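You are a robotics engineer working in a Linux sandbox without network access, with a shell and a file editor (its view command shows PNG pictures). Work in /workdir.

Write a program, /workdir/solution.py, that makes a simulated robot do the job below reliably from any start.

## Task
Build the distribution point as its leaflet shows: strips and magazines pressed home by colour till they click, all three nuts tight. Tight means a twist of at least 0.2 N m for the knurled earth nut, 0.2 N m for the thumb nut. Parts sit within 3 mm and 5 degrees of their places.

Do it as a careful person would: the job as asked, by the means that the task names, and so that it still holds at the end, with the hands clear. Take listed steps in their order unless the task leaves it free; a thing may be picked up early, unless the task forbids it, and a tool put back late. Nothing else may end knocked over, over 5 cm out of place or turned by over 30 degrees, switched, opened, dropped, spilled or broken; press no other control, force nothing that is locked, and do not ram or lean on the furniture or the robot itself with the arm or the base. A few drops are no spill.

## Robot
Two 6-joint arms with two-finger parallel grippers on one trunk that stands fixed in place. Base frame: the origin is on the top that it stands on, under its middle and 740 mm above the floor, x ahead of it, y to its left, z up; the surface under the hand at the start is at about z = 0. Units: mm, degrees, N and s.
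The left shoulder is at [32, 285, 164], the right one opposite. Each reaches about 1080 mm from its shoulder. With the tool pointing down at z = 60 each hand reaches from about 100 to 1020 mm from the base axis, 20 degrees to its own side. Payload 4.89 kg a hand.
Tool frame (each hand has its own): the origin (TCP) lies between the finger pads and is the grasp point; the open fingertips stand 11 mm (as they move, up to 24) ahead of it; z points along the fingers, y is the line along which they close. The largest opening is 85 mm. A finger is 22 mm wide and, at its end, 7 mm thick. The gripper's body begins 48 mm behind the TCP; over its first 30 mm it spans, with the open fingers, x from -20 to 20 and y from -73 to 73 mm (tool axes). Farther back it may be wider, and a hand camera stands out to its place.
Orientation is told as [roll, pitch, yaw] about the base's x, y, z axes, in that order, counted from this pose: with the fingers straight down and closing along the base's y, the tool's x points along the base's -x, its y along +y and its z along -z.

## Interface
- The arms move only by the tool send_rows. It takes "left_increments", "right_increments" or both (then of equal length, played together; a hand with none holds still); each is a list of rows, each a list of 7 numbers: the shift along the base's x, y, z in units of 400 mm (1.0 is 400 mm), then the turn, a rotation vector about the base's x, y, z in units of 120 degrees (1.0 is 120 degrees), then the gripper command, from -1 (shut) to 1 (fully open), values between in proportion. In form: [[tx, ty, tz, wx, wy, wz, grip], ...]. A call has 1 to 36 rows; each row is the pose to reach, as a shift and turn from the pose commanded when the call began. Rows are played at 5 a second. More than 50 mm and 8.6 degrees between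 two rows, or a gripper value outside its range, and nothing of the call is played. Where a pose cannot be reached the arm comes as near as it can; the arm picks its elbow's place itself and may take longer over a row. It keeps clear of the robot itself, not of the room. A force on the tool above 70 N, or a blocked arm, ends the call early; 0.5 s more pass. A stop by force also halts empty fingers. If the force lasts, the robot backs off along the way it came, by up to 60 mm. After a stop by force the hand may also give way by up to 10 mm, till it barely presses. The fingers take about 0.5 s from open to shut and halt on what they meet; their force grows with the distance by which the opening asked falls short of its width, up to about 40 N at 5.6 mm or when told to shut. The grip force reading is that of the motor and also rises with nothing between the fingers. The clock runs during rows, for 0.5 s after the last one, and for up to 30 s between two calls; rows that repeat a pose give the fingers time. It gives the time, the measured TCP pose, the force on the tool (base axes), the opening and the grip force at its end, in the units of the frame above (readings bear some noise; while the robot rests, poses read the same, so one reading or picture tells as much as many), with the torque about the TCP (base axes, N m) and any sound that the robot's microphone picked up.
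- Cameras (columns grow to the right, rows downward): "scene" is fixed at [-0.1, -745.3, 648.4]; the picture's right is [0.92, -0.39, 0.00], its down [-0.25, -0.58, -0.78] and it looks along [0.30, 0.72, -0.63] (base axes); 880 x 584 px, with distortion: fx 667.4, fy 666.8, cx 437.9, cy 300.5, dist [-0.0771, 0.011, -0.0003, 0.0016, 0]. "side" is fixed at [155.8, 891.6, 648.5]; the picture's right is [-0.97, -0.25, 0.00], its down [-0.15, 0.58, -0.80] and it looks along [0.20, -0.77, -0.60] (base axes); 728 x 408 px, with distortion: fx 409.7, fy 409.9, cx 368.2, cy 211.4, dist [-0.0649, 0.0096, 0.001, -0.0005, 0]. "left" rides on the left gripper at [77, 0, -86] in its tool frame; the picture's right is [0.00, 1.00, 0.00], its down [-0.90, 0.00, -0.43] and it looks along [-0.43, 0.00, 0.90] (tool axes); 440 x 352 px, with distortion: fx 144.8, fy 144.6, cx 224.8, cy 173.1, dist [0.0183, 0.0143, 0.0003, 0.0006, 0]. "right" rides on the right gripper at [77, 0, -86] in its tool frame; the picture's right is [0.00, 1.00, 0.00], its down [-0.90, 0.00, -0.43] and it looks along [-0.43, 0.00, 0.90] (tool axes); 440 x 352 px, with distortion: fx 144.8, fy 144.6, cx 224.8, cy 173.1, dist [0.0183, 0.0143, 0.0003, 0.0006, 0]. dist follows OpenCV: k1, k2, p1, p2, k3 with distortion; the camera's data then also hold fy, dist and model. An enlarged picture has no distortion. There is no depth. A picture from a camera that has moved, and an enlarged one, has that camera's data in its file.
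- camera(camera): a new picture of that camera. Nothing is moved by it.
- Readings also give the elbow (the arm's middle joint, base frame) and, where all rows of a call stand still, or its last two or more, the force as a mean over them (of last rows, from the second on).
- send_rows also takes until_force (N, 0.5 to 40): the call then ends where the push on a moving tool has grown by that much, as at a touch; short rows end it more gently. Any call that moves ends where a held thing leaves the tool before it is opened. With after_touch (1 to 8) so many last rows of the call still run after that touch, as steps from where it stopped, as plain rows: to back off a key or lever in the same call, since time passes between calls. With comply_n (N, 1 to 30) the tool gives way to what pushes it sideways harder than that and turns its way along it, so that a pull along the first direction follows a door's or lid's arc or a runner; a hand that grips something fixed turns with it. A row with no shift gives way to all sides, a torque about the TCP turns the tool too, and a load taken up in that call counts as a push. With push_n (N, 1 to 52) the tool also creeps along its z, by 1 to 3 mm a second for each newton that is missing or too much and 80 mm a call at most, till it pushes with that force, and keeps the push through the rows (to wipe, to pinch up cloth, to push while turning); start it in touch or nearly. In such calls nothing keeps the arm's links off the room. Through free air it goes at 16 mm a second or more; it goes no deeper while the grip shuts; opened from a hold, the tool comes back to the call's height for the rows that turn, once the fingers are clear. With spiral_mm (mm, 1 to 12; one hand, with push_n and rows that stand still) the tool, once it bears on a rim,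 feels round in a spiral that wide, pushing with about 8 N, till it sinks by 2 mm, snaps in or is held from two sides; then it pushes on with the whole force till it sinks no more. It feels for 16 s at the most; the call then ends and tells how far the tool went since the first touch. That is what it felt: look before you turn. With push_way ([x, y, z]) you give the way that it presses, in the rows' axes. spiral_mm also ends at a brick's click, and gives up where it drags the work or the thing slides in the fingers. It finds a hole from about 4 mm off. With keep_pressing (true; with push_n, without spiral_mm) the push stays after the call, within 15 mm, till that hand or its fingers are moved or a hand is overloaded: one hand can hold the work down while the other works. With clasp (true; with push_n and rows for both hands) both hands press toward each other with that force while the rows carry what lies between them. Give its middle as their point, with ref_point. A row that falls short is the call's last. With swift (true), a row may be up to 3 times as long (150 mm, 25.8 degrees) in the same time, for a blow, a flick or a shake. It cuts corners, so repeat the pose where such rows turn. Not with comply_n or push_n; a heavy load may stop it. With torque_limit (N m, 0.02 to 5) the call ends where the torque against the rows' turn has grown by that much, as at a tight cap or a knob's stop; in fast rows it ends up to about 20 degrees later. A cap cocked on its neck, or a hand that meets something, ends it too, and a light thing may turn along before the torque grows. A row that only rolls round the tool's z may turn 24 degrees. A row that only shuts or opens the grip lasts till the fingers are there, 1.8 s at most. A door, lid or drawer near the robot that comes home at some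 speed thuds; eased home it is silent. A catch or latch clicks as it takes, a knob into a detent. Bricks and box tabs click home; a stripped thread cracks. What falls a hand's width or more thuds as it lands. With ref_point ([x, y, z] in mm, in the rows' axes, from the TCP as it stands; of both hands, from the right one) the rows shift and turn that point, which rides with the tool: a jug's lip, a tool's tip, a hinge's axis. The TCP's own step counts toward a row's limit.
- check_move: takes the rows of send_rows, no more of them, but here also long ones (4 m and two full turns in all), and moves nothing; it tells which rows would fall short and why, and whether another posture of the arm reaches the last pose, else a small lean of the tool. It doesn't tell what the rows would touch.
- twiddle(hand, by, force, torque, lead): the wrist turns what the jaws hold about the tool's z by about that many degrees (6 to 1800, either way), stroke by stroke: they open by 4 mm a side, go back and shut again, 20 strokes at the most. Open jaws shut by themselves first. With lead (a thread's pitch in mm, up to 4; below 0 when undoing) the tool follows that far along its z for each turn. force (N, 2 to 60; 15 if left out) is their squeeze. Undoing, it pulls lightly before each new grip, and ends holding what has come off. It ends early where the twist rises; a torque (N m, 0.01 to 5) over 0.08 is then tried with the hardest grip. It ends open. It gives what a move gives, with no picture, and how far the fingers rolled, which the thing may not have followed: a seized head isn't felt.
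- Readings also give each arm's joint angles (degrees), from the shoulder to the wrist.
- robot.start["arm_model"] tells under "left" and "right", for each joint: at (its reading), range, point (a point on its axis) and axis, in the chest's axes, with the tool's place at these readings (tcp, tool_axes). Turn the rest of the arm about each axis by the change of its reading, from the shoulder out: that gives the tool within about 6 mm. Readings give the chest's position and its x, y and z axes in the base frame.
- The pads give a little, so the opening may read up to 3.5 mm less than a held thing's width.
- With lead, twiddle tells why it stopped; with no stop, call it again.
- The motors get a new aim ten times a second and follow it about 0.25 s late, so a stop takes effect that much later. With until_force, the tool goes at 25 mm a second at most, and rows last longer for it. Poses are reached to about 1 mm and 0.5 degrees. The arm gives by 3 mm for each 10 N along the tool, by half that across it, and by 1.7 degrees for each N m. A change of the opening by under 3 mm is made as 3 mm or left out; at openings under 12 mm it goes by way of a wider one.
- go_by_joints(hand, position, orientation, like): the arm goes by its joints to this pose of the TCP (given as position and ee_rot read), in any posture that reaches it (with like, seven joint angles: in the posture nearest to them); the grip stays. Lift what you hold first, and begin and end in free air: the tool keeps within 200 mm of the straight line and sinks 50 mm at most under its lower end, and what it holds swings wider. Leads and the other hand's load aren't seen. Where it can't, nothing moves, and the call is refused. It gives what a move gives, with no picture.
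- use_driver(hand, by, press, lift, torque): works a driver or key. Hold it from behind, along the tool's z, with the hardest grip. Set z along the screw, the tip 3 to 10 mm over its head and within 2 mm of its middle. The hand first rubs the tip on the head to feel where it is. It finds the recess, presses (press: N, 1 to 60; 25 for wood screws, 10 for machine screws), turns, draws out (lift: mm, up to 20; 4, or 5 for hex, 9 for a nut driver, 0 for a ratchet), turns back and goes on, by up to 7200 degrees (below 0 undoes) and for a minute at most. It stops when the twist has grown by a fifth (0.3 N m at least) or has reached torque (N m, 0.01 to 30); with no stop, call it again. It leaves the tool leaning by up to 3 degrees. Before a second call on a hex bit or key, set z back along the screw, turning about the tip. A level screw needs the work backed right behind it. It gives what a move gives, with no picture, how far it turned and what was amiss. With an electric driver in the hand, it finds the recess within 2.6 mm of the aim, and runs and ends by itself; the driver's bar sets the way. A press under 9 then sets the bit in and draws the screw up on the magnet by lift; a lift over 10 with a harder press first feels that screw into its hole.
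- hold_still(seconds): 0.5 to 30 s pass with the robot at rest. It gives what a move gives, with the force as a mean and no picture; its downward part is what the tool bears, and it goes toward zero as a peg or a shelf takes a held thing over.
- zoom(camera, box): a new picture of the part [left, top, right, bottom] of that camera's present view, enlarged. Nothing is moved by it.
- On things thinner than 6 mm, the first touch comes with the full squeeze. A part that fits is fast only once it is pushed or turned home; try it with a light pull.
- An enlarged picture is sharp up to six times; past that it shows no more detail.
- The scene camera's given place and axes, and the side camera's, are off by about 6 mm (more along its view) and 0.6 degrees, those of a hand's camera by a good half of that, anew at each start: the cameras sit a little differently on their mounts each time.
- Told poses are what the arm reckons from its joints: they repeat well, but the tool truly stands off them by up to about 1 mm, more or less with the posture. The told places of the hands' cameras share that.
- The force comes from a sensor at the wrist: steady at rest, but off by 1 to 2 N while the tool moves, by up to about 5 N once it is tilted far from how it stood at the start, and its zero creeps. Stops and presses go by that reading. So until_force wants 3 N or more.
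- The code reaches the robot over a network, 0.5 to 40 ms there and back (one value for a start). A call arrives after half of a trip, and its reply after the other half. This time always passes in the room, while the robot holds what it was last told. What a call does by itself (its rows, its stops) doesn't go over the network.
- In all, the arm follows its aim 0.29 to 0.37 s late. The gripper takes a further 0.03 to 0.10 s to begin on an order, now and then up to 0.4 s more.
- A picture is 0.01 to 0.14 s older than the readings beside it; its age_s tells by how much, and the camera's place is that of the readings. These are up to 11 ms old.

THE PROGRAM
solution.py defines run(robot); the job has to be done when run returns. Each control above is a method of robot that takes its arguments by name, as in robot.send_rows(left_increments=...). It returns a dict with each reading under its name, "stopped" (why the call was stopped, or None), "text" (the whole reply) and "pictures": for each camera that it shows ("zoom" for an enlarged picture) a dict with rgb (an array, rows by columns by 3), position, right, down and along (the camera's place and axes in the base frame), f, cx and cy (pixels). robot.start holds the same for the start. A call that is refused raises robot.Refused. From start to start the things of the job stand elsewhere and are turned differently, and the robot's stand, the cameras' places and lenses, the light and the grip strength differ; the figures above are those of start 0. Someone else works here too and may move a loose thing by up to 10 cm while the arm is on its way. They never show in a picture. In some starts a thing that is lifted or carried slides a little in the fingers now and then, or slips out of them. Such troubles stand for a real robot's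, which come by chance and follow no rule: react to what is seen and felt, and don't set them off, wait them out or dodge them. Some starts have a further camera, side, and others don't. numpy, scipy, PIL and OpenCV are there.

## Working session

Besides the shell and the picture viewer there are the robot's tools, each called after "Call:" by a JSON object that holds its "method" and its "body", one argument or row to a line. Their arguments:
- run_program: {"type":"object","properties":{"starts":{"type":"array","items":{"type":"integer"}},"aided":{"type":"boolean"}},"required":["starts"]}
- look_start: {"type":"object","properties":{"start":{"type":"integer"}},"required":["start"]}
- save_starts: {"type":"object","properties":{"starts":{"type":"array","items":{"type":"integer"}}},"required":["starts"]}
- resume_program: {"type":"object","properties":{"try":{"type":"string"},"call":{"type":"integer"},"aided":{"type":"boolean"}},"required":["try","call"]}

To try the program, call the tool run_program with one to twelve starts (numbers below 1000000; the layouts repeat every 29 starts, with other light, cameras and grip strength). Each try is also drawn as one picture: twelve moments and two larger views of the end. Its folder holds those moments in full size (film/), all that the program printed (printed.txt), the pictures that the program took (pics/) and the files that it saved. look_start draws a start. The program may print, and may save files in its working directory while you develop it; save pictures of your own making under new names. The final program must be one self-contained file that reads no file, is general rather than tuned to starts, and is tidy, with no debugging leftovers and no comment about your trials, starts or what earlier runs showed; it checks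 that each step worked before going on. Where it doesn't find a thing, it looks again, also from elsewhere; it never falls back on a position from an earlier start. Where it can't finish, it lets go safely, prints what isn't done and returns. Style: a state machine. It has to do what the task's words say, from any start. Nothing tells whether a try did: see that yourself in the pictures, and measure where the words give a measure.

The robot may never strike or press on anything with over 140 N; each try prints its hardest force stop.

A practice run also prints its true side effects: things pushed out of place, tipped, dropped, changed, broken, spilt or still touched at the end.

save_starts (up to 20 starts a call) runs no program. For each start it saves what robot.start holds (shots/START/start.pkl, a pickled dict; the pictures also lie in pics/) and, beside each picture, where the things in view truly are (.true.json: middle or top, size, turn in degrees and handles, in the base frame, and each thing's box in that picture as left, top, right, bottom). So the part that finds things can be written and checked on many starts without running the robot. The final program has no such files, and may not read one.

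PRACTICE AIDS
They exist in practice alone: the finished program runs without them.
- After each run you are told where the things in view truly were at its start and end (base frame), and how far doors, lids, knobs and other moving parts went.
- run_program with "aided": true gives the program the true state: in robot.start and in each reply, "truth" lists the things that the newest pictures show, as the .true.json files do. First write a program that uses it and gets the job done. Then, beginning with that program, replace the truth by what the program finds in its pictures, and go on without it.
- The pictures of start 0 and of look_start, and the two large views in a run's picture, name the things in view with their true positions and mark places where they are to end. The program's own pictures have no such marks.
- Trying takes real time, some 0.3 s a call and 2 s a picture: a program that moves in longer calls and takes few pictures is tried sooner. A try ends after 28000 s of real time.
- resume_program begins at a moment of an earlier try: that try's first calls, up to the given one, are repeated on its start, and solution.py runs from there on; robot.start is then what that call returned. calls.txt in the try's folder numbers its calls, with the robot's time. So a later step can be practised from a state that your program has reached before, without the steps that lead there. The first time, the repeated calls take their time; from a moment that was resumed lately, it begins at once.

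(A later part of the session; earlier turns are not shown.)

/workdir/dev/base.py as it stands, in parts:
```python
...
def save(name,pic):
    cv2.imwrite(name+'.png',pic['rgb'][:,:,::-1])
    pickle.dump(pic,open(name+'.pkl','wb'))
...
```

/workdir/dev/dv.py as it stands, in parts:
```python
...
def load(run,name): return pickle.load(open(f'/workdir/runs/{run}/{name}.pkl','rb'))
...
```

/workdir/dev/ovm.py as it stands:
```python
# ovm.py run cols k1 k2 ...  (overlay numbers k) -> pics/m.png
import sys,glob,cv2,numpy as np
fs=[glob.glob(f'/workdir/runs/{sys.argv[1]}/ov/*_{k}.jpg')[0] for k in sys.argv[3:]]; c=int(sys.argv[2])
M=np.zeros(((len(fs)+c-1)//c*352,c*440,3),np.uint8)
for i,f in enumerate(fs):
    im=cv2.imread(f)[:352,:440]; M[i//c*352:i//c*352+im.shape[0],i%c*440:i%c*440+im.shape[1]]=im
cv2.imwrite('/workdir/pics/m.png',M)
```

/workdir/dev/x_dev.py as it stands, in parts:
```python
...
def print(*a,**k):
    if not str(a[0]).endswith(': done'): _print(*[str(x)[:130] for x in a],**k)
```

View /workdir/runs/028_start78/film.png

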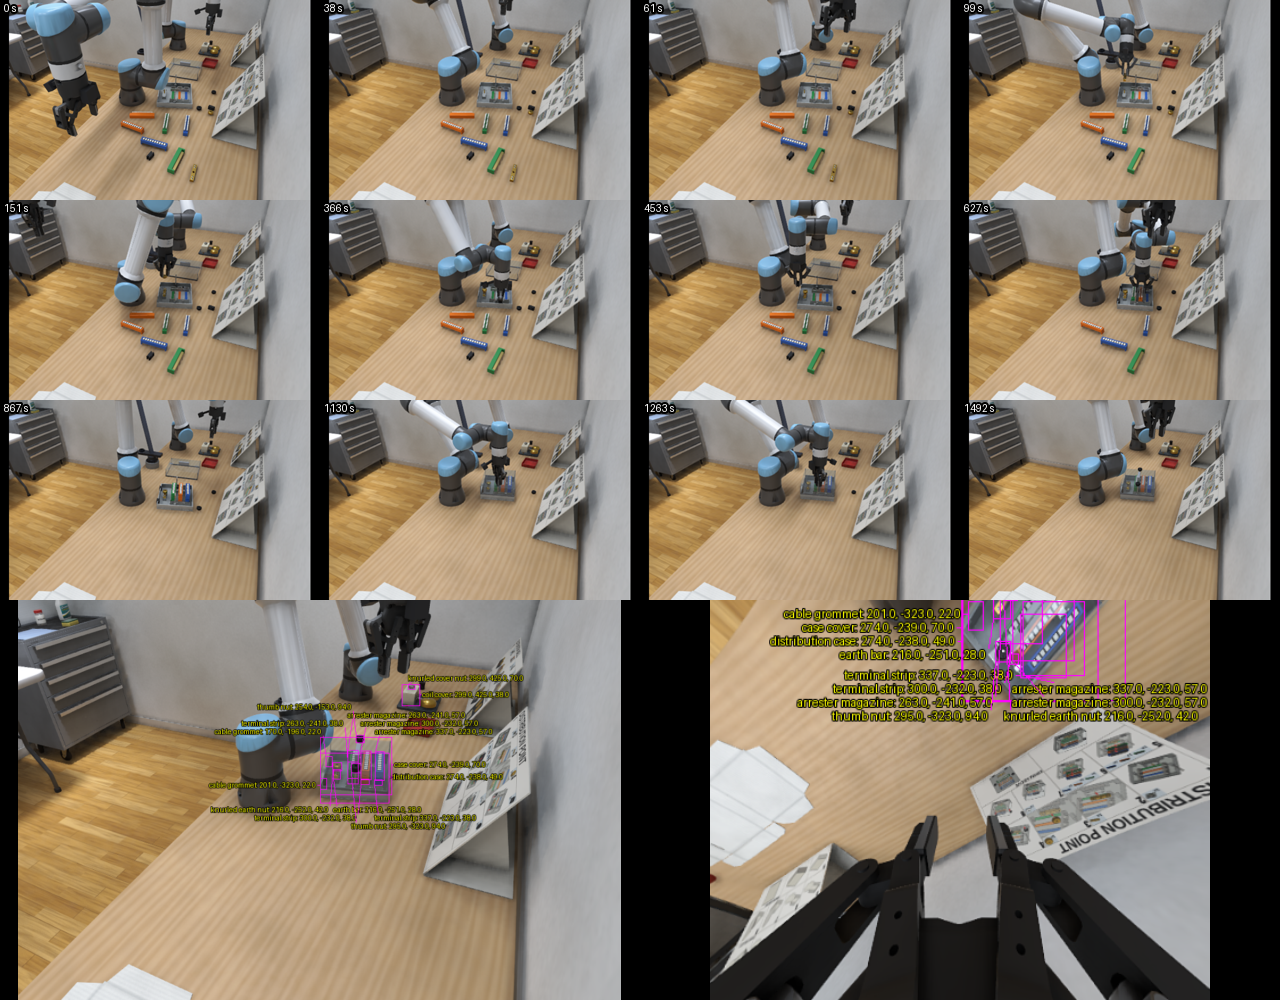

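```bash
cd /workdir/dev; python3 sl.py 028_start78 535 600 all | cut -c1-260 | head -130
```

```text
#535 R {right: 20r [-589.6,-181.4,0,0,-0,-120,1]} -> t917.3; p[-182.4,-680.3,441.9]; r[0.1,0.3,-155]; F[0.1,-0.1,0.1]; M[0.04,0,0]; w84.8; ff0.0;
#536 L check_move {left: 14r [51.9,-330.1,96.3,-0.1,0.1,-82.2,-1]} -> every row is in reach
#537 L {left: 15r [51.9,-330.1,96.3,-0.1,0.1,-82.2,-1]} -> t921.1; p[287.4,-329.7,204.4]; r[0.2,-0.2,-74.6]; F[0.6,-0.5,-3.4]; M[0.07,0.1,0.02]; w14.0; ff32.9;
see 538_175 lying case q=0.77 like=0.72/0.9 d=[1.0 0.1 -0.3 0 0 -0.1] at=[288.0 -329.9 -0.3] yaw=-74.7 up=[0 0 1] px=1.0 cpu=2.9
see 539_176 hold cover* q=0.90 like=0.00/0.0 d=[0 0 0.0 0 0 0] at=[287.5 -329.3 120.4] yaw=105.3 up=[0 0 1] px=0.8 cpu=0.1
#540 L check_move {left: 2r [0.4,-0.1,-91.7,-0.3,-0.1,-0.1,-1]} -> every row is in reach
STATE line_up cover left t=921 call=540 way=(5,30) hold=[0 -0.1 0 0.1 0.5 -0]
#541 L {left: 4r [0.4,-0.1,-30.4,-0.3,-0.1,-0.1,-1]} -> t926.0; p[287.9,-330,174.7]; r[0.2,-0.2,-74.6]; F[0.8,0.1,-3.3]; M[-0.02,0.12,0.02]; w14.0; ff32.9;
#542 L {left: 4r [0,0,-30.4,0,0,0,-1]} -> t927.5; p[287.8,-330.3,144.2]; r[0.2,-0.2,-74.6]; F[1.7,-0.2,-3.2]; M[0.02,0.25,0.01]; w14.0; ff33.2;
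see 543_177 hold cover* q=0.88 like=0.00/0.0 d=[0 0.1 0 0 0 -0] at=[287.5 -329.6 60.1] yaw=105.3 up=[0 0 1] px=0.8 cpu=0.1
see 544_178 seat case q=0.74 like=0.00/0.0 d=[-0.3 -0.5 -0.7 0 0 -0.1] at=[287.5 -329.7 -0.7] yaw=-74.8 up=[0 0 1] px=0.6 cpu=0.6
#545 L {left: 2r [-0.1,0.1,-0.8,-0.2,-0,-0.2,-1]} -> t929.5; p[288,-330,143.4]; r[0.2,-0.7,-75.1]; F[0.9,-0.1,-2.9]; M[0.02,0.14,0.01]; w14.0; ff32.8;
STATE press cover left t=930 call=545 way=(5,30) hold=[0 0 0 0.1 0.5 -0]
#546 L {left: 13r [0,0,-34.1,0,0,0,-1],until_force: 6.0} -> t932.6; p[287.9,-330.1,115.5]; r[0.2,-0.6,-75.1]; F[0.5,0.1,-2.8]; M[-0.01,0.08,0.03]; w14.0; ff32.5;  STOP 13 (left hand): FORCE;
sink 6.0 -> height 0.72 side [0.3 -0.3]
#547 L {left: 4r [0,0,-8.2,0,0,0,-1],until_force: 10.0} -> t933.9; p[287.7,-330.4,115.4]; r[0.2,-0.7,-75.1]; F[1.2,0,-2.9]; M[-0.06,0.14,0.01]; w14.0; ff32.9;  STOP 4 (left hand): FORCE;
sink 10.0 -> height 0.62 side [0.1 -0.6]
height 0.62
STATE release cover left t=934 call=547 way=(5,30) hold=[0 0 0 0.1 0.5 -0]
#548 L {left: 1r [0,0,0,0,0,0,-0.5]} -> t935.0; p[287.8,-330.4,115.4]; r[0.2,-0.7,-75.1]; mF[0.73,-0.25,-0.84]; M[0,0.12,0.01]; w21.6; ff0.1;
#549 L {left: 13r [-0.2,0.4,35,0,0,0,-0.5],until_force: 12.0} -> t938.2; p[287.4,-330.3,150.3]; r[0.2,-0.7,-75.1]; F[0.2,0,-0.9]; M[-0.01,0.04,0.01]; w21.6; ff0.0;
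#550 L {left: 4r [-0.2,0.4,35,0,0,0,-0.5]} -> t939.6; p[286.9,-329.6,185.2]; r[0.2,-0.7,-75.1]; F[0.7,0,-1.5]; M[-0.02,0.1,0]; w21.6; ff0.0;
STATE check cover left t=940 call=550 way=(5,30)
see 551_179 lying case q=0.76 like=0.70/0.8 d=[0 0.2 -0.2 0.2 0.1 0.1] at=[287.8 -329.6 -0.2] yaw=-74.7 up=[0 0 1] px=0.9 cpu=3.1
see 552_180 seated cover q=0.79 like=0.70/0.9 d=[0.8 -0.4 -0.1 -0.2 -0.1 -0.5] at=[287.5 -330.6 31.7] yaw=-75.2 up=[0 0 1] px=0.9 cpu=0.7
STATE approach first thumb nut left t=940 call=552 way=None
#553 L check_move {left: 25r [120.3,829.3,257.1,0.1,0.8,110.2,-0.5]} -> every row is in reach
#554 L {left: 26r [120.3,829.3,257.1,0.1,0.8,110.2,-0.5]} -> t952.1; p[407.7,499.6,442]; r[-0.3,0.1,34.9]; F[-0.1,-0.1,-1]; M[0,-0.01,0]; w21.6; ff0.1;
#555 R check_move {right: 25r [618.9,301.2,-343.9,0,0,3,1]} -> every row is in reach
#556 R {right: 26r [618.9,301.2,-343.9,0,0,3,-0]} -> t958.0; p[435.5,-378.8,97.4]; r[0,0.4,-152.2]; F[0.1,0.8,0.7]; M[-0.07,-0.04,0.01]; w41.6; ff0.1;  the right upper arm leant on something,up to 15 N
see 557_181 lying first thumb nut q=0.70 like=0.86/1.0 d=[-3.6 -0.2 0.1 0 0 -0] at=[432.8 -379.7 0.1] yaw=-2.0 up=[0 0 1] px=3.9 cpu=0.1
see 557_182 lying first thumb nut q=0.70 like=0.86/1.0 d=[-3.6 -0.2 0.1 0 0 -0] at=[432.8 -379.7 0.1] yaw=-2.0 up=[0 0 1] px=3.9 cpu=1.8
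#558 R check_move {right: 1r [-1.9,-1,-69.7,-0.2,0.4,0.2,-0]} -> every row is in reach
STATE grip first thumb nut right t=958 call=558 way=(21,42)
#559 R {right: 4r [-1.9,-1,-27.7,-0.2,0.4,0.2,-0]} -> t961.5; p[434.5,-380,69.9]; r[-0.1,-0.1,-151.6]; F[0.4,0.5,0.3]; M[-0.06,-0.01,0.01]; w41.6; ff0.0;
#560 R {right: 15r [-0,-0,-42,0,0,0,-0],until_force: 6.0} -> t962.5; p[434.6,-380.1,69.6]; r[-0.1,-0.1,-151.6]; F[0.4,0.3,0.9]; M[-0.03,0.03,0]; w41.6; ff0.0;  STOP 2 (right hand): FORCE;
TROUBLE in grip: the open fingers met something
STATE recover first thumb nut right t=962 call=560 way=(21,42)
#561 R hold_still {seconds: 0.5} -> t963.6; p[434.6,-380.1,69.6]; r[-0.1,-0.1,-151.6]; mF[0.35,0.38,0.83]; M[-0.02,0,0.01]; w41.6; ff0.1;
#562 R {right: 13r [0.1,-0,35,0,0,0,-0],until_force: 12.0} -> t966.8; p[434.4,-379.9,105]; r[0,0,-151.6]; F[-0.3,0.3,0.3]; M[-0.04,-0.04,-0.03]; w41.6; ff0.0;
#563 R {right: 4r [0.1,-0,35,0,0,0,-0]} -> t968.3; p[434.9,-380,140.1]; r[-0.1,0,-151.6]; F[-0.4,0.4,-0.1]; M[-0.07,-0.07,-0.02]; w41.6; ff0.0;
STATE approach first thumb nut right t=968 call=563 way=(21,42)
#564 R check_move {right: 18r [-27.6,-119.2,302.3,0.1,-0.1,116.6,-0]} -> every row is in reach
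#565 R {right: 19r [-27.6,-119.2,302.3,0.1,-0.1,116.6,-0]} -> t974.1; p[406.8,-499.2,442.1]; r[-0.2,-0.1,-35.2]; F[0,0.5,0.1]; M[-0.06,0,0]; w41.6; ff0.0;
#566 L check_move {left: 30r [25.2,-879.2,-344,-0,-0.4,-186.9,-0.5]} -> every row is in reach
#567 L {left: 24r [-216.9,-410.6,-169.6,-0,-0.3,-166.5,-0]} -> t979.9; p[190.5,89.1,272.6]; r[0,0.1,-131.6]; F[1.4,0.2,-0.9]; M[-0.03,0.22,0.01]; w41.6; ff0.0;
#568 L {left: 18r [242,-468.6,-174.4,-0,-0,-20.4,-0]} -> t984.2; p[430.3,-378.2,107.4]; r[-0.9,-0.3,-152.2]; F[-6,9.1,17.9]; M[0.56,0.65,-0.04]; w43.9; ff8.4;
TROUBLE in approach: the left arm did not get through: it fell short
STATE recover first thumb nut left t=984 call=568 way=(21,42)
#569 R hold_still {seconds: 0.5} -> t985.2; p[406.8,-499.1,442.2]; r[-0.2,-0.1,-35.2]; mF[0.29,0.38,0.09]; M[-0.05,0.02,0]; w41.6; ff0.0;
STATE approach first thumb nut left t=985 call=569 way=(21,42)
#570 L check_move {left: 6r [2.6,-1.4,-9.1,-0.8,-0.5,-29.8,-0]} -> every row is in reach
#571 L {left: 7r [2.6,-1.4,-9.1,-0.8,-0.5,-29.8,-0]} -> t988.6; p[435,-381.2,90.3]; r[0.9,0,178.2]; F[0.4,3.2,4.3]; M[-0.01,0.08,-0.01]; w46.4; ff1.7;
TROUBLE in approach: the left arm did not get through: it fell short
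STATE recover first thumb nut left t=989 call=571 way=(18,42)
#572 R hold_still {seconds: 0.5} -> t989.6; p[406.8,-499.2,442.1]; r[-0.2,-0.1,-35.2]; mF[0.32,0.33,0.11]; M[-0.03,0.04,-0.01]; w41.6; ff0.0;
STATE approach first thumb nut left t=990 call=572 way=(18,42)
#573 L check_move {left: 30r [-27.9,881.1,351.5,-0.5,1.7,216.8,-0]} -> every row is in reach
#574 L {left: 36r [-59.1,696.1,322.2,0,1.2,146.3,-0]} -> t999.9; p[376.6,315.5,411.1]; r[-0.4,-0.2,-35.6]; F[0,-0.2,-0.7]; M[0.01,0,0.01]; w41.6; ff0.0;
#575 L {left: 12r [31.2,184.9,29.2,-0,0.3,70.5,-0]} -> t1003.0; p[407.3,500.1,440.5]; r[0.1,0.1,35]; F[0.6,0.3,-0.6]; M[-0.04,0.09,0.01]; w41.6; ff0.1;
#576 R check_move {right: 10r [26.1,119.6,-344,0.2,0.1,33.2,-0]} -> every row is in reach
#577 R {right: 11r [26.1,119.6,-344,0.2,0.1,33.2,-0]} -> t1005.9; p[433.1,-379.5,98.1]; r[0.5,0.1,-2.1]; F[0,0.2,0.6]; M[-0.03,0,0]; w41.6; ff0.1;
see 578_183 lying first thumb nut q=0.84 like=0.96/0.7 d=[5.4 -0.8 0.1 0.1 -0.1 -0] at=[438.2 -380.6 0.1] yaw=-2.0 up=[0 0 1] px=4.3 cpu=0.1
#579 R check_move {right: 1r [5.1,-1.1,-70.4,-0.3,-0.2,0.1,-0]} -> every row is in reach
STATE grip first thumb nut right t=1006 call=579 way=(0,42)
#580 R {right: 4r [5,-1.2,-28.4,-0.3,-0.2,0.1,-0]} -> t1007.6; p[437.7,-381.4,69.4]; r[0,-0.1,-1.6]; F[-0.1,0.3,0.4]; M[-0.02,-0.01,0.01]; w41.6; ff0.1;
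#581 R {right: 15r [0.1,0.1,-42,0,0,0,-0],until_force: 6.0} -> t1011.3; p[437.9,-380.4,27.6]; r[0,-0.1,-1.6]; F[-0.4,0.2,0.9]; M[-0.02,-0.06,0.02]; w41.6; ff0.0;
#583 R {right: 2r [0.6,0.2,0.3,0.1,-0,-0.4,-0],until_force: 6.0} -> t1012.4; p[439.2,-381.2,27.7]; r[0,-0.1,-2.1]; F[-0.7,0.2,0.1]; M[-0.02,-0.11,0]; w41.6; ff0.1;
#584 R {right: 1r [0,0,0,0,0,0,-1]} -> t1013.4; p[439.1,-381.1,27.6]; r[0.1,-0.1,-2.1]; mF[-0.36,0.1,0.33]; M[-0.04,-0.06,0]; w25.6; ff32.9;
see 585_184 learn_hold first thumb nut q=0.00 like=0.00/0.0 d=[0 0 0.0 0 0 -0] at=[438.9 -381.3 -0.2] yaw=-2.2 up=[0 0 1] px=5.1 cpu=0.0
#586 R {right: 5r [0,0,70,0,0,0,-1]} -> t1015.2; p[438.5,-380.6,97.9]; r[0.1,-0.1,-2.1]; F[-0.2,0.5,-0.4]; M[-0.07,-0.03,-0.01]; w25.6; ff33.2;
see 587_185 hold first thumb nut* q=0.00 like=0.00/0.0 d=[0 0 0.0 0 0 -0] at=[438.5 -380.9 70.2] yaw=-2.2 up=[0 0 1] px=5.1 cpu=0.0
see 587_186 hold first thumb nut q=0.82 like=0.92/1.0 d=[1.3 -0.1 -0.9 0 1.8 -0] at=[436.7 -381.0 71] yaw=-2.2 up=[0 0 1] px=5.2 cpu=0.6
STATE carry first thumb nut right t=1015 call=587 way=(0,42) hold=[0.9 -0.1 -0.9 0 1.8 -0]
#588 R check_move {right: 7r [-127.1,-32.4,48.7,0.2,-1.9,17.4,-1]} -> every row is in reach
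#589 R {right: 8r [-127.1,-32.4,48.7,0.2,-1.9,17.4,-1]} -> t1018.4; p[311,-413.1,146.7]; r[0.1,-1.9,15.2]; F[0.2,0.1,0.2]; M[-0.01,0.02,0.02]; w25.6; ff32.6;
see 590_187 lying case q=0.29 like=0.29/0.9 d=[-9.6 9.2 0.4 -0.1 0 -2.3] at=[294.0 -318.0 0.4] yaw=-77.1 up=[0 0 1] px=0.8 cpu=3.9
TROUBLE in carry: the case is not where it was
STATE recover first thumb nut right t=1018 call=590 way=(0,42) hold=[0.9 -0.1 -0.9 0 1.8 -0]
#591 R hold_still {seconds: 0.5} -> t1023.6; p[311.1,-413.1,146.6]; r[0.1,-1.9,15.2]; mF[0.13,0,0.18]; M[-0.02,0.01,0.02]; w25.6; ff32.2;
STATE find first thumb nut right t=1024 call=591 way=(0,42) hold=[0.9 -0.1 -0.9 0 1.8 -0]
#592 R check_move {right: 9r [96.1,-86.2,295.3,0.2,2,-50.2,-1]} -> every row is in reach
#593 R {right: 10r [96.1,-86.2,295.3,0.2,2,-50.2,-1]} -> t1026.5; p[407.9,-499.5,441.8]; r[0,0.2,-34.9]; F[-0.4,0.5,-0.3]; M[-0.06,-0.06,0]; w25.6; ff32.6;
#594 L check_move {left: 23r [-65,-775.2,-140.6,-0,-0.1,10,-0]} -> every row is in reach
#595 L {left: 24r [-65,-775.2,-140.6,-0,-0.1,10,1]} -> t1032.0; p[342,-275.5,299.8]; r[0.1,0.1,45.1]; F[1,-0.1,-0.6]; M[0.02,0.15,0.01]; w85.2; ff0.1;
see 597_188 identify case~ q=0.66 like=0.76/1.0 d=[-10.3 15.9 -0.2 0 0 -92.1] at=[276.0 -237.9 -0.2] yaw=-77.1 up=[0 0 1] px=0.9 cpu=5.4
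see 597_189 identify cover~ q=0.61 like=0.80/1.0 d=[-7.8 3.1 0 0 0 -2.5] at=[281.6 -249.5 -0] yaw=12.5 up=[0 0 1] px=0.9 cpu=0.2
see 598_190 identify case~ q=0.39 like=0.48/0.7 d=[-7.5 -6.8 0 0.0 0 179.5] at=[631.8 -250.5 0] yaw=-90.5 up=[0 0 1] px=1.1 cpu=5.8
see 598_191 identify cover~ q=0.52 like=0.77/0.6 d=[-5.4 -5.1 0.1 0 0.0 -0.5] at=[630.1 -248.5 0.1] yaw=89.5 up=[0 0 1] px=1.1 cpu=0.1
see 599_192 identify case~ q=0.17 like=0.18/1.0 d=[12.5 -9.3 0 0 0 174.4] at=[469.5 -216.3 0] yaw=-170.6 up=[0 0 1] px=1.1 cpu=4.8
see 599_193 identify cover~ q=0.28 like=0.34/1.0 d=[7.8 -6.6 0 0 0 -6.2] at=[464.2 -214.9 0] yaw=8.8 up=[0 0 1] px=1.1 cpu=0.1
see 600_194 identify second grommet~ q=0.57 like=0.64/1.0 d=[-0.5 5.2 0 0.0 0 121.2] at=[479.5 -192.8 0] yaw=121.2 up=[0 0 1] px=1.9 cpu=0.2
see 600_195 identify second thumb nut~ q=0.88 like=0.94/1.0 d=[-1.2 1.5 -0.2 0 0 7.9] at=[478.8 -196.6 -0.2] yaw=7.9 up=[0 0 1] px=1.9 cpu=0.0
```

```bash
cd /workdir/dev; ls ../runs/028_start78/ ../runs/028_start78/film; ls ../runs/028_start78/pics | awk -F_ '$1>=550 && $1<=600' | head -40; python3 ovm.py 028_start78 3 180 181 183 184 187 188; grep -h "leant\|struck\|pressed on" ../runs/02[3-8]*/log.txt | cut -c1-60,200-400 | head -20; grep -c leant ../runs/0[12]*/log.txt | grep -v ":0"
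```

```text
../runs/028_start78/:
calls.txt
film
film.png
fits.pkl
log.txt
ov
pics
printed.txt
solution.py

../runs/028_start78/film:
00_0s.png
01_38s.png
02_61s.png
03_99s.png
04_151s.png
05_366s.png
06_453s.png
07_627s.png
08_867s.png
09_1130s.png
10_1263s.png
11_1492s.png
554_zoom.json
554_zoom.png
555_zoom.json
555_zoom.png
556_zoom.json
556_zoom.png
557_zoom.json
557_zoom.png
558_zoom.json
558_zoom.png
560_zoom.json
560_zoom.png
561_zoom.json
561_zoom.png
562_zoom.json
562_zoom.png
563_zoom.json
563_zoom.png
568_zoom.json
568_zoom.png
572_zoom.json
572_zoom.png
575_zoom.json
575_zoom.png
577_zoom.json
577_zoom.png
583_zoom.json
583_zoom.png
584_zoom.json
584_zoom.png
588_zoom.json
588_zoom.png
589_zoom.json
589_zoom.png
596_zoom.json
596_zoom.png
597_zoom.json
597_zoom.png
#662 R send_rows {'right_increments': '25r [82.9, -323.7, 94oment: [-0.27, 0.26, 0.22]; width: 14.1; finger_force: 34.7; joint angles: [-43.6, -39.5, 0.0, 136.5, 98.2, 90.1, 48.9]; the right upper arm leant on something, up to 12 N
#666 R send_rows {'right_increments': '4r [-0.9, 1.7, -30.0,: [0.28, 0.54, 0.02]; width: 14.4; finger_force: 34.6; joint angles: [-43.8, -37.2, 0.0, 139.5, 101.6, 89.9, 49.3]; the right upper arm leant on something, up to 14 N
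#667 R send_rows {'right_increments': '4r [-0.6, 0.8, -31.5, [-0.52, 0.39, -0.09]; width: 14.1; finger_force: 34.6; joint angles: [-43.1, -37.5, 0.0, 145.0, 108.6, 90.5, 49.5]; the right upper arm leant on something, up to 13 N
#507 L send_rows {'left_increments': '12r [-9.0, -307.9, 95.t: [0.9, -0.87, -0.11]; width: 14.0; finger_force: 32.8; joint angles: [59.9, 28.5, 0.0, 74.9, 103.0, 92.9, -19.8]; the right upper arm leant on something, up to 34 N; hardest press of base, trunk or a
#508 R hold_still {'seconds': 0.5} -> time_s: 825.8; positio; width: 45.5; finger_force: 0.1; joint angles: [-35.1, -19.6, 0.0, 91.9, 72.1, 89.8, -0.2]; the right upper arm leant on something, up to 34 N; hardest press of base, trunk or arm so far: 34 N
#510 L send_rows {'left_increments': '36r [-187.1, 299.6, 14t: [0.01, 0.01, -0.02]; width: 14.0; finger_force: 33.0; joint angles: [64.2, -20.6, 0.0, 106.0, 85.1, 93.0, 152.6]; the right upper arm leant on something, up to 34 N; hardest press of base, trunk or 
#513 L send_rows {'left_increments': '15r [187.4, -299.7, -1ent: [0.07, 0.04, -0.01]; width: 0.0; finger_force: 26.4; joint angles: [60.0, 27.6, 0.0, 71.7, 99.2, 90.2, 159.9]; the right upper arm leant on something, up to 13 N; heard: thud; hardest press of bas
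#556 R send_rows {'right_increments': '26r [618.9, 301.2, -3 [-0.07, -0.04, 0.01]; width: 41.6; finger_force: 0.1; joint angles: [-14.7, -7.2, 0.0, 136.2, 129.3, 89.7, 137.4]; the right upper arm leant on something, up to 15 N
../runs/014_start0/log.txt:3
../runs/020_start0/log.txt:5
../runs/021_start14/log.txt:2
../runs/025_start45/log.txt:3
../runs/025_start48/log.txt:4
../runs/028_start78/log.txt:1
```

View /workdir/pics/m.png

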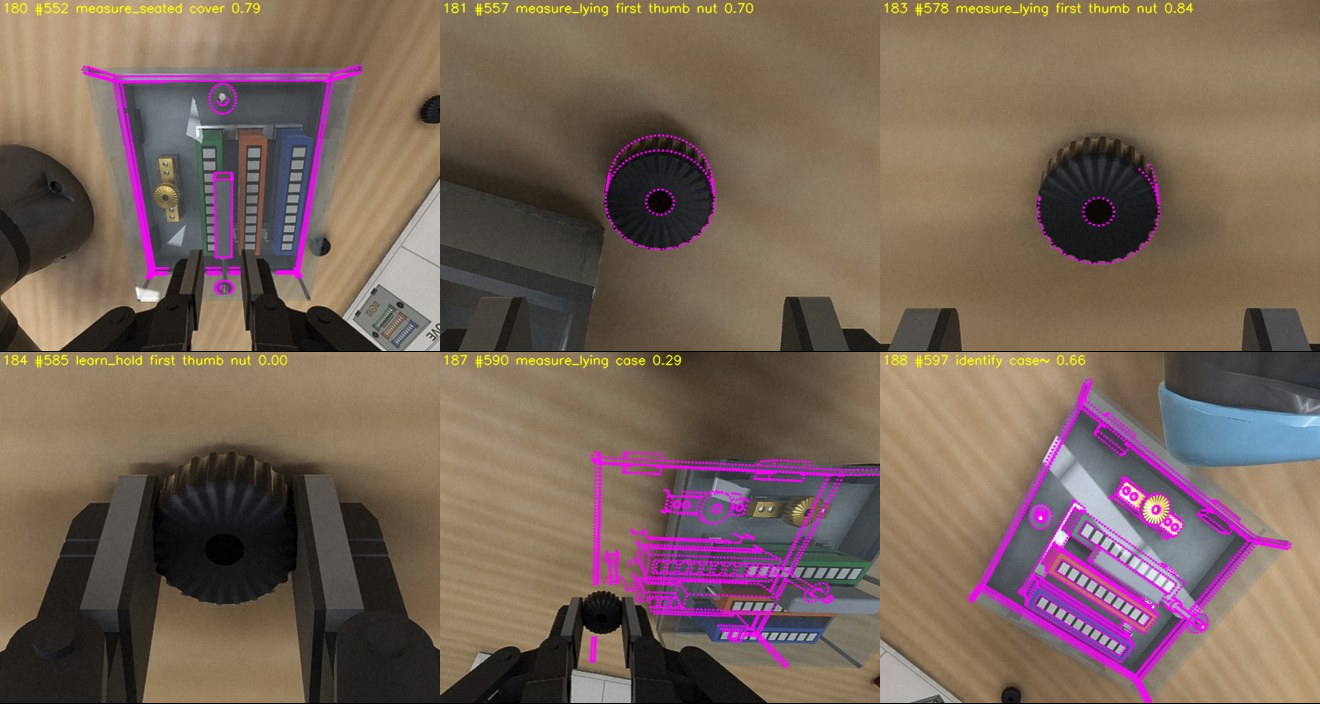

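```bash
cd /workdir/dev; for r in 014_start0 020_start0 021_start14; do grep -h leant ../runs/$r/log.txt | sed -E 's/(^.{70}).*(position: \[[^]]*\]).*(joint angles.*)/\1 \2 \3/' | cut -c1-330; done; grep "^#55[3-6] \|^#56[05-8] " ../runs/028_start78/log.txt | cut -c1-700; sed -n 555,560p ../runs/028_start78/calls.txt | cut -c1-200; python3 - <<'E'
from dv import *
st=pickle.load(open('/workdir/shots/20/start.pkl','rb'))
print(st['chest position'], st['arm_model']['right']['point'])
E
```

```text
    time_s: 403.5; position: [280.0, 391.7, 182.9]; ee_rot: [1.3, -0.4, -33.6]; force: [0.9, 3.7, -8.5]; moment: [0.41, -0.66, -0.27]; width: 15.5; finger_force: 38.9; joint angles: [-29.5, -48.8, 0.0, 141.9, 94.5, 90.2, -63.2]; the left upper arm leant on something, up to 8 N
    time_s: 405.0; position: [280.3, 391.9, 230.4]; ee_rot: [1.5, -0.3, -33.5]; force: [2.5, 3.7, -7.9]; moment: [0.52, -0.57, -0.21]; width: 16.4; finger_force: 40.2; joint angles: [-29.3, -48.7, 0.0, 135.0, 87.8, 90.4, -62.8]; the left upper arm leant on something, up to 7 N
    time_s: 408.1; position: [274.2, 114.5, 228.3]; ee_rot: [-1.5, 0.5, -89.3]; force: [0.4, 0.1, -2.8]; moment: [0.03, 0.04, 0.01]; width: 14.1; finger_force: 40.0; joint angles: [33.6, -17.3, 0.0, 121.6, 102.8, 89.6, -55.7]; the left upper arm leant on something, up to 6 N
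#129 R send_rows {'right_increments': '19r [295.9, -265.5, -65.6, 44.0 position: [478.1, -117.9, 242.0] joint angles: [9.6, 19.7, 0.0, 83.0, 63.6, 67.1, -144.5]; the right wrist leant on something, up to 52 N; hardest press of base, trunk or arm so far: 52 N; stops so far: 1; stopped in row 14 (right hand): the arm was blocked; 
#132 R send_rows {'right_increments': '8r [38.6, -31.8, -158.3, 8.6, 0 position: [487.9, -127.2, 246.6] joint angles: [8.0, 20.5, 0.0, 81.5, 61.6, 66.5, -148.0]; the right wrist leant on something, up to 74 N; hardest press of base, trunk or arm so far: 53 N; stops so far: 2, the hardest at 70 N; stopped in row 3 (right hand): t
#133 R hold_still {'seconds': 0.5} -> time_s: 143.6; position: [487.8, -127.1, 246.5]; ee_rot: [7.1, -45.2, 144.3]; force: [-0.2, -2.6, 1.0]; mean force: [-0.24, -2.78, 0.92]; moment: [0.09, -0.05, -0.24]; width: 25.2; finger_force: 39.5; joint angles: [8.0, 20.5, 0.0, 81.5, 61.7, 66.6, -147.9]; the right wrist leant on somethin
#135 R send_rows {'right_increments': '7r [28.8, -22.6, -162.9, 6.2, 0 position: [486.0, -126.6, 249.2] joint angles: [8.0, 20.5, 0.0, 81.2, 60.7, 66.3, -148.9]; the right wrist leant on something, up to 67 N; hardest press of base, trunk or arm so far: 67 N; stops so far: 3, the hardest at 70 N; stopped in row 2 (right hand): t
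#137 R send_rows {'right_increments': '24r [-61.5, -346.4, 169.0, -64. position: [424.4, -473.0, 418.0] joint angles: [-31.2, -17.1, 0.0, 93.0, 72.2, 87.8, -13.7]; the right wrist leant on something, up to 12 N; hardest press of base, trunk or arm so far: 67 N; stops so far: 3, the hardest at 70 N
#584 L send_rows {'left_increments': '13r [-70.2, 80.4, 66.0, -58.3, 2 position: [192.6, -356.6, 166.0] joint angles: [54.6, 39.3, 0.0, 91.0, 154.3, 30.9, -153.4]; the right upper arm leant on something, up to 7 N
#585 L send_rows {'left_increments': '1r [0.0, 0.0, 0.0, 0.0, 0.0, 0.0 position: [192.5, -356.5, 166.5] joint angles: [54.6, 39.3, 0.0, 91.2, 154.9, 30.9, -153.0]; the right upper arm leant on something, up to 7 N
#553 L check_move {'left_increments': '25r [120.3, 829.3, 257.1, 0.1, 0.8, 110.2, -0.5]'} -> every row is in reach
#554 L send_rows {'left_increments': '26r [120.3, 829.3, 257.1, 0.1, 0.8, 110.2, -0.5]'} -> time_s: 952.1; position: [407.7, 499.6, 442.0]; ee_rot: [-0.3, 0.1, 34.9]; force: [-0.1, -0.1, -1.0]; moment: [0.0, -0.01, 0.0]; width: 21.6; finger_force: 0.1; joint angles: [-35.1, -19.6, 0.0, 91.8, 72.1, 89.7, -0.2]
#555 R check_move {'right_increments': '25r [618.9, 301.2, -343.9, 0.0, 0.0, 3.0, 1.0]'} -> every row is in reach
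#556 R send_rows {'right_increments': '26r [618.9, 301.2, -343.9, 0.0, 0.0, 3.0, -0.0]'} -> time_s: 958.0; position: [435.5, -378.8, 97.4]; ee_rot: [0.0, 0.4, -152.2]; force: [0.1, 0.8, 0.7]; moment: [-0.07, -0.04, 0.01]; width: 41.6; finger_force: 0.1; joint angles: [-14.7, -7.2, 0.0, 136.2, 129.3, 89.7, 137.4]; the right upper arm leant on something, up to 15 N
#560 R send_rows {'right_increments': '15r [-0.0, -0.0, -42.0, 0.0, 0.0, 0.0, -0.0]', 'until_force': 6.0} -> time_s: 962.5; position: [434.6, -380.1, 69.6]; ee_rot: [-0.1, -0.1, -151.6]; force: [0.4, 0.3, 0.9]; moment: [-0.03, 0.03, 0.0]; width: 41.6; finger_force: 0.0; joint angles: [-14.8, -3.4, 0.0, 138.3, 134.7, 90.0, 136.8]; stopped in row 2 (right hand): the force on the tool changed by as much as was asked; the commanded pose now lies on the row's line, as far along as the tool got
#565 R send_rows {'right_increments': '19r [-27.6, -119.2, 302.3, 0.1, -0.1, 116.6, -0.0]'} -> time_s: 974.1; position: [406.8, -499.2, 442.1]; ee_rot: [-0.2, -0.1, -35.2]; force: [0.0, 0.5, 0.1]; moment: [-0.06, 0.0, 0.0]; width: 41.6; finger_force: 0.0; joint angles: [-34.9, -19.8, 0.0, 92.0, 72.3, 90.2, 0.3]
#566 L check_move {'left_increments': '30r [25.2, -879.2, -344.0, -0.0, -0.4, -186.9, -0.5]'} -> every row is in reach
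#567 L send_rows {'left_increments': '24r [-216.9, -410.6, -169.6, -0.0, -0.3, -166.5, -0.0]'} -> time_s: 979.9; position: [190.5, 89.1, 272.6]; ee_rot: [0.0, 0.1, -131.6]; force: [1.4, 0.2, -0.9]; moment: [-0.03, 0.22, 0.01]; width: 41.6; finger_force: 0.0; joint angles: [46.4, -22.1, 0.0, 118.4, 96.3, 90.1, -85.1]
#568 L send_rows {'left_increments': '18r [242.0, -468.6, -174.4, -0.0, -0.0, -20.4, -0.0]'} -> time_s: 984.2; position: [430.3, -378.2, 107.4]; ee_rot: [-0.9, -0.3, -152.2]; force: [-6.0, 9.1, 17.9]; moment: [0.56, 0.65, -0.04]; width: 43.9; finger_force: 8.4; joint angles: [56.3, 63.9, 0.0, 26.1, 89.0, 89.8, -95.9]
555 952.2 s check_move
556 958.0 s send_rows
557 958.1 s zoom
558 960.1 s check_move
559 961.5 s send_rows
560 962.5 s send_rows
[0.1, -0.2, 164.0] [[60.0, -420.0, 0.0], [143.2, -309.9, 0.0], [143.2, -309.9, 0.0], [-81.4, -304.3, 383.8], [231.1, -540.6, 370.2], [307.7, -439.3, 370.2], [387.5, -499.8, 270.3]]
```

```bash
cd /workdir/dev; python3 -c "
from PIL import Image
a=[Image.open('/workdir/runs/028_start78/film/'+n) for n in ('08_867s.png','11_1492s.png')]
print(a[0].size)
w,h=a[0].size
o=Image.new('RGB',(1400,700))
for i,im in enumerate(a): o.paste(im.crop((int(w*.3),int(h*.15),int(w*.72),int(h*.15)+int(w*.42))).resize((700,700),Image.LANCZOS),(700*i,0))
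o.save('/workdir/pics/m.png')"
```

```text
(640, 400)
```

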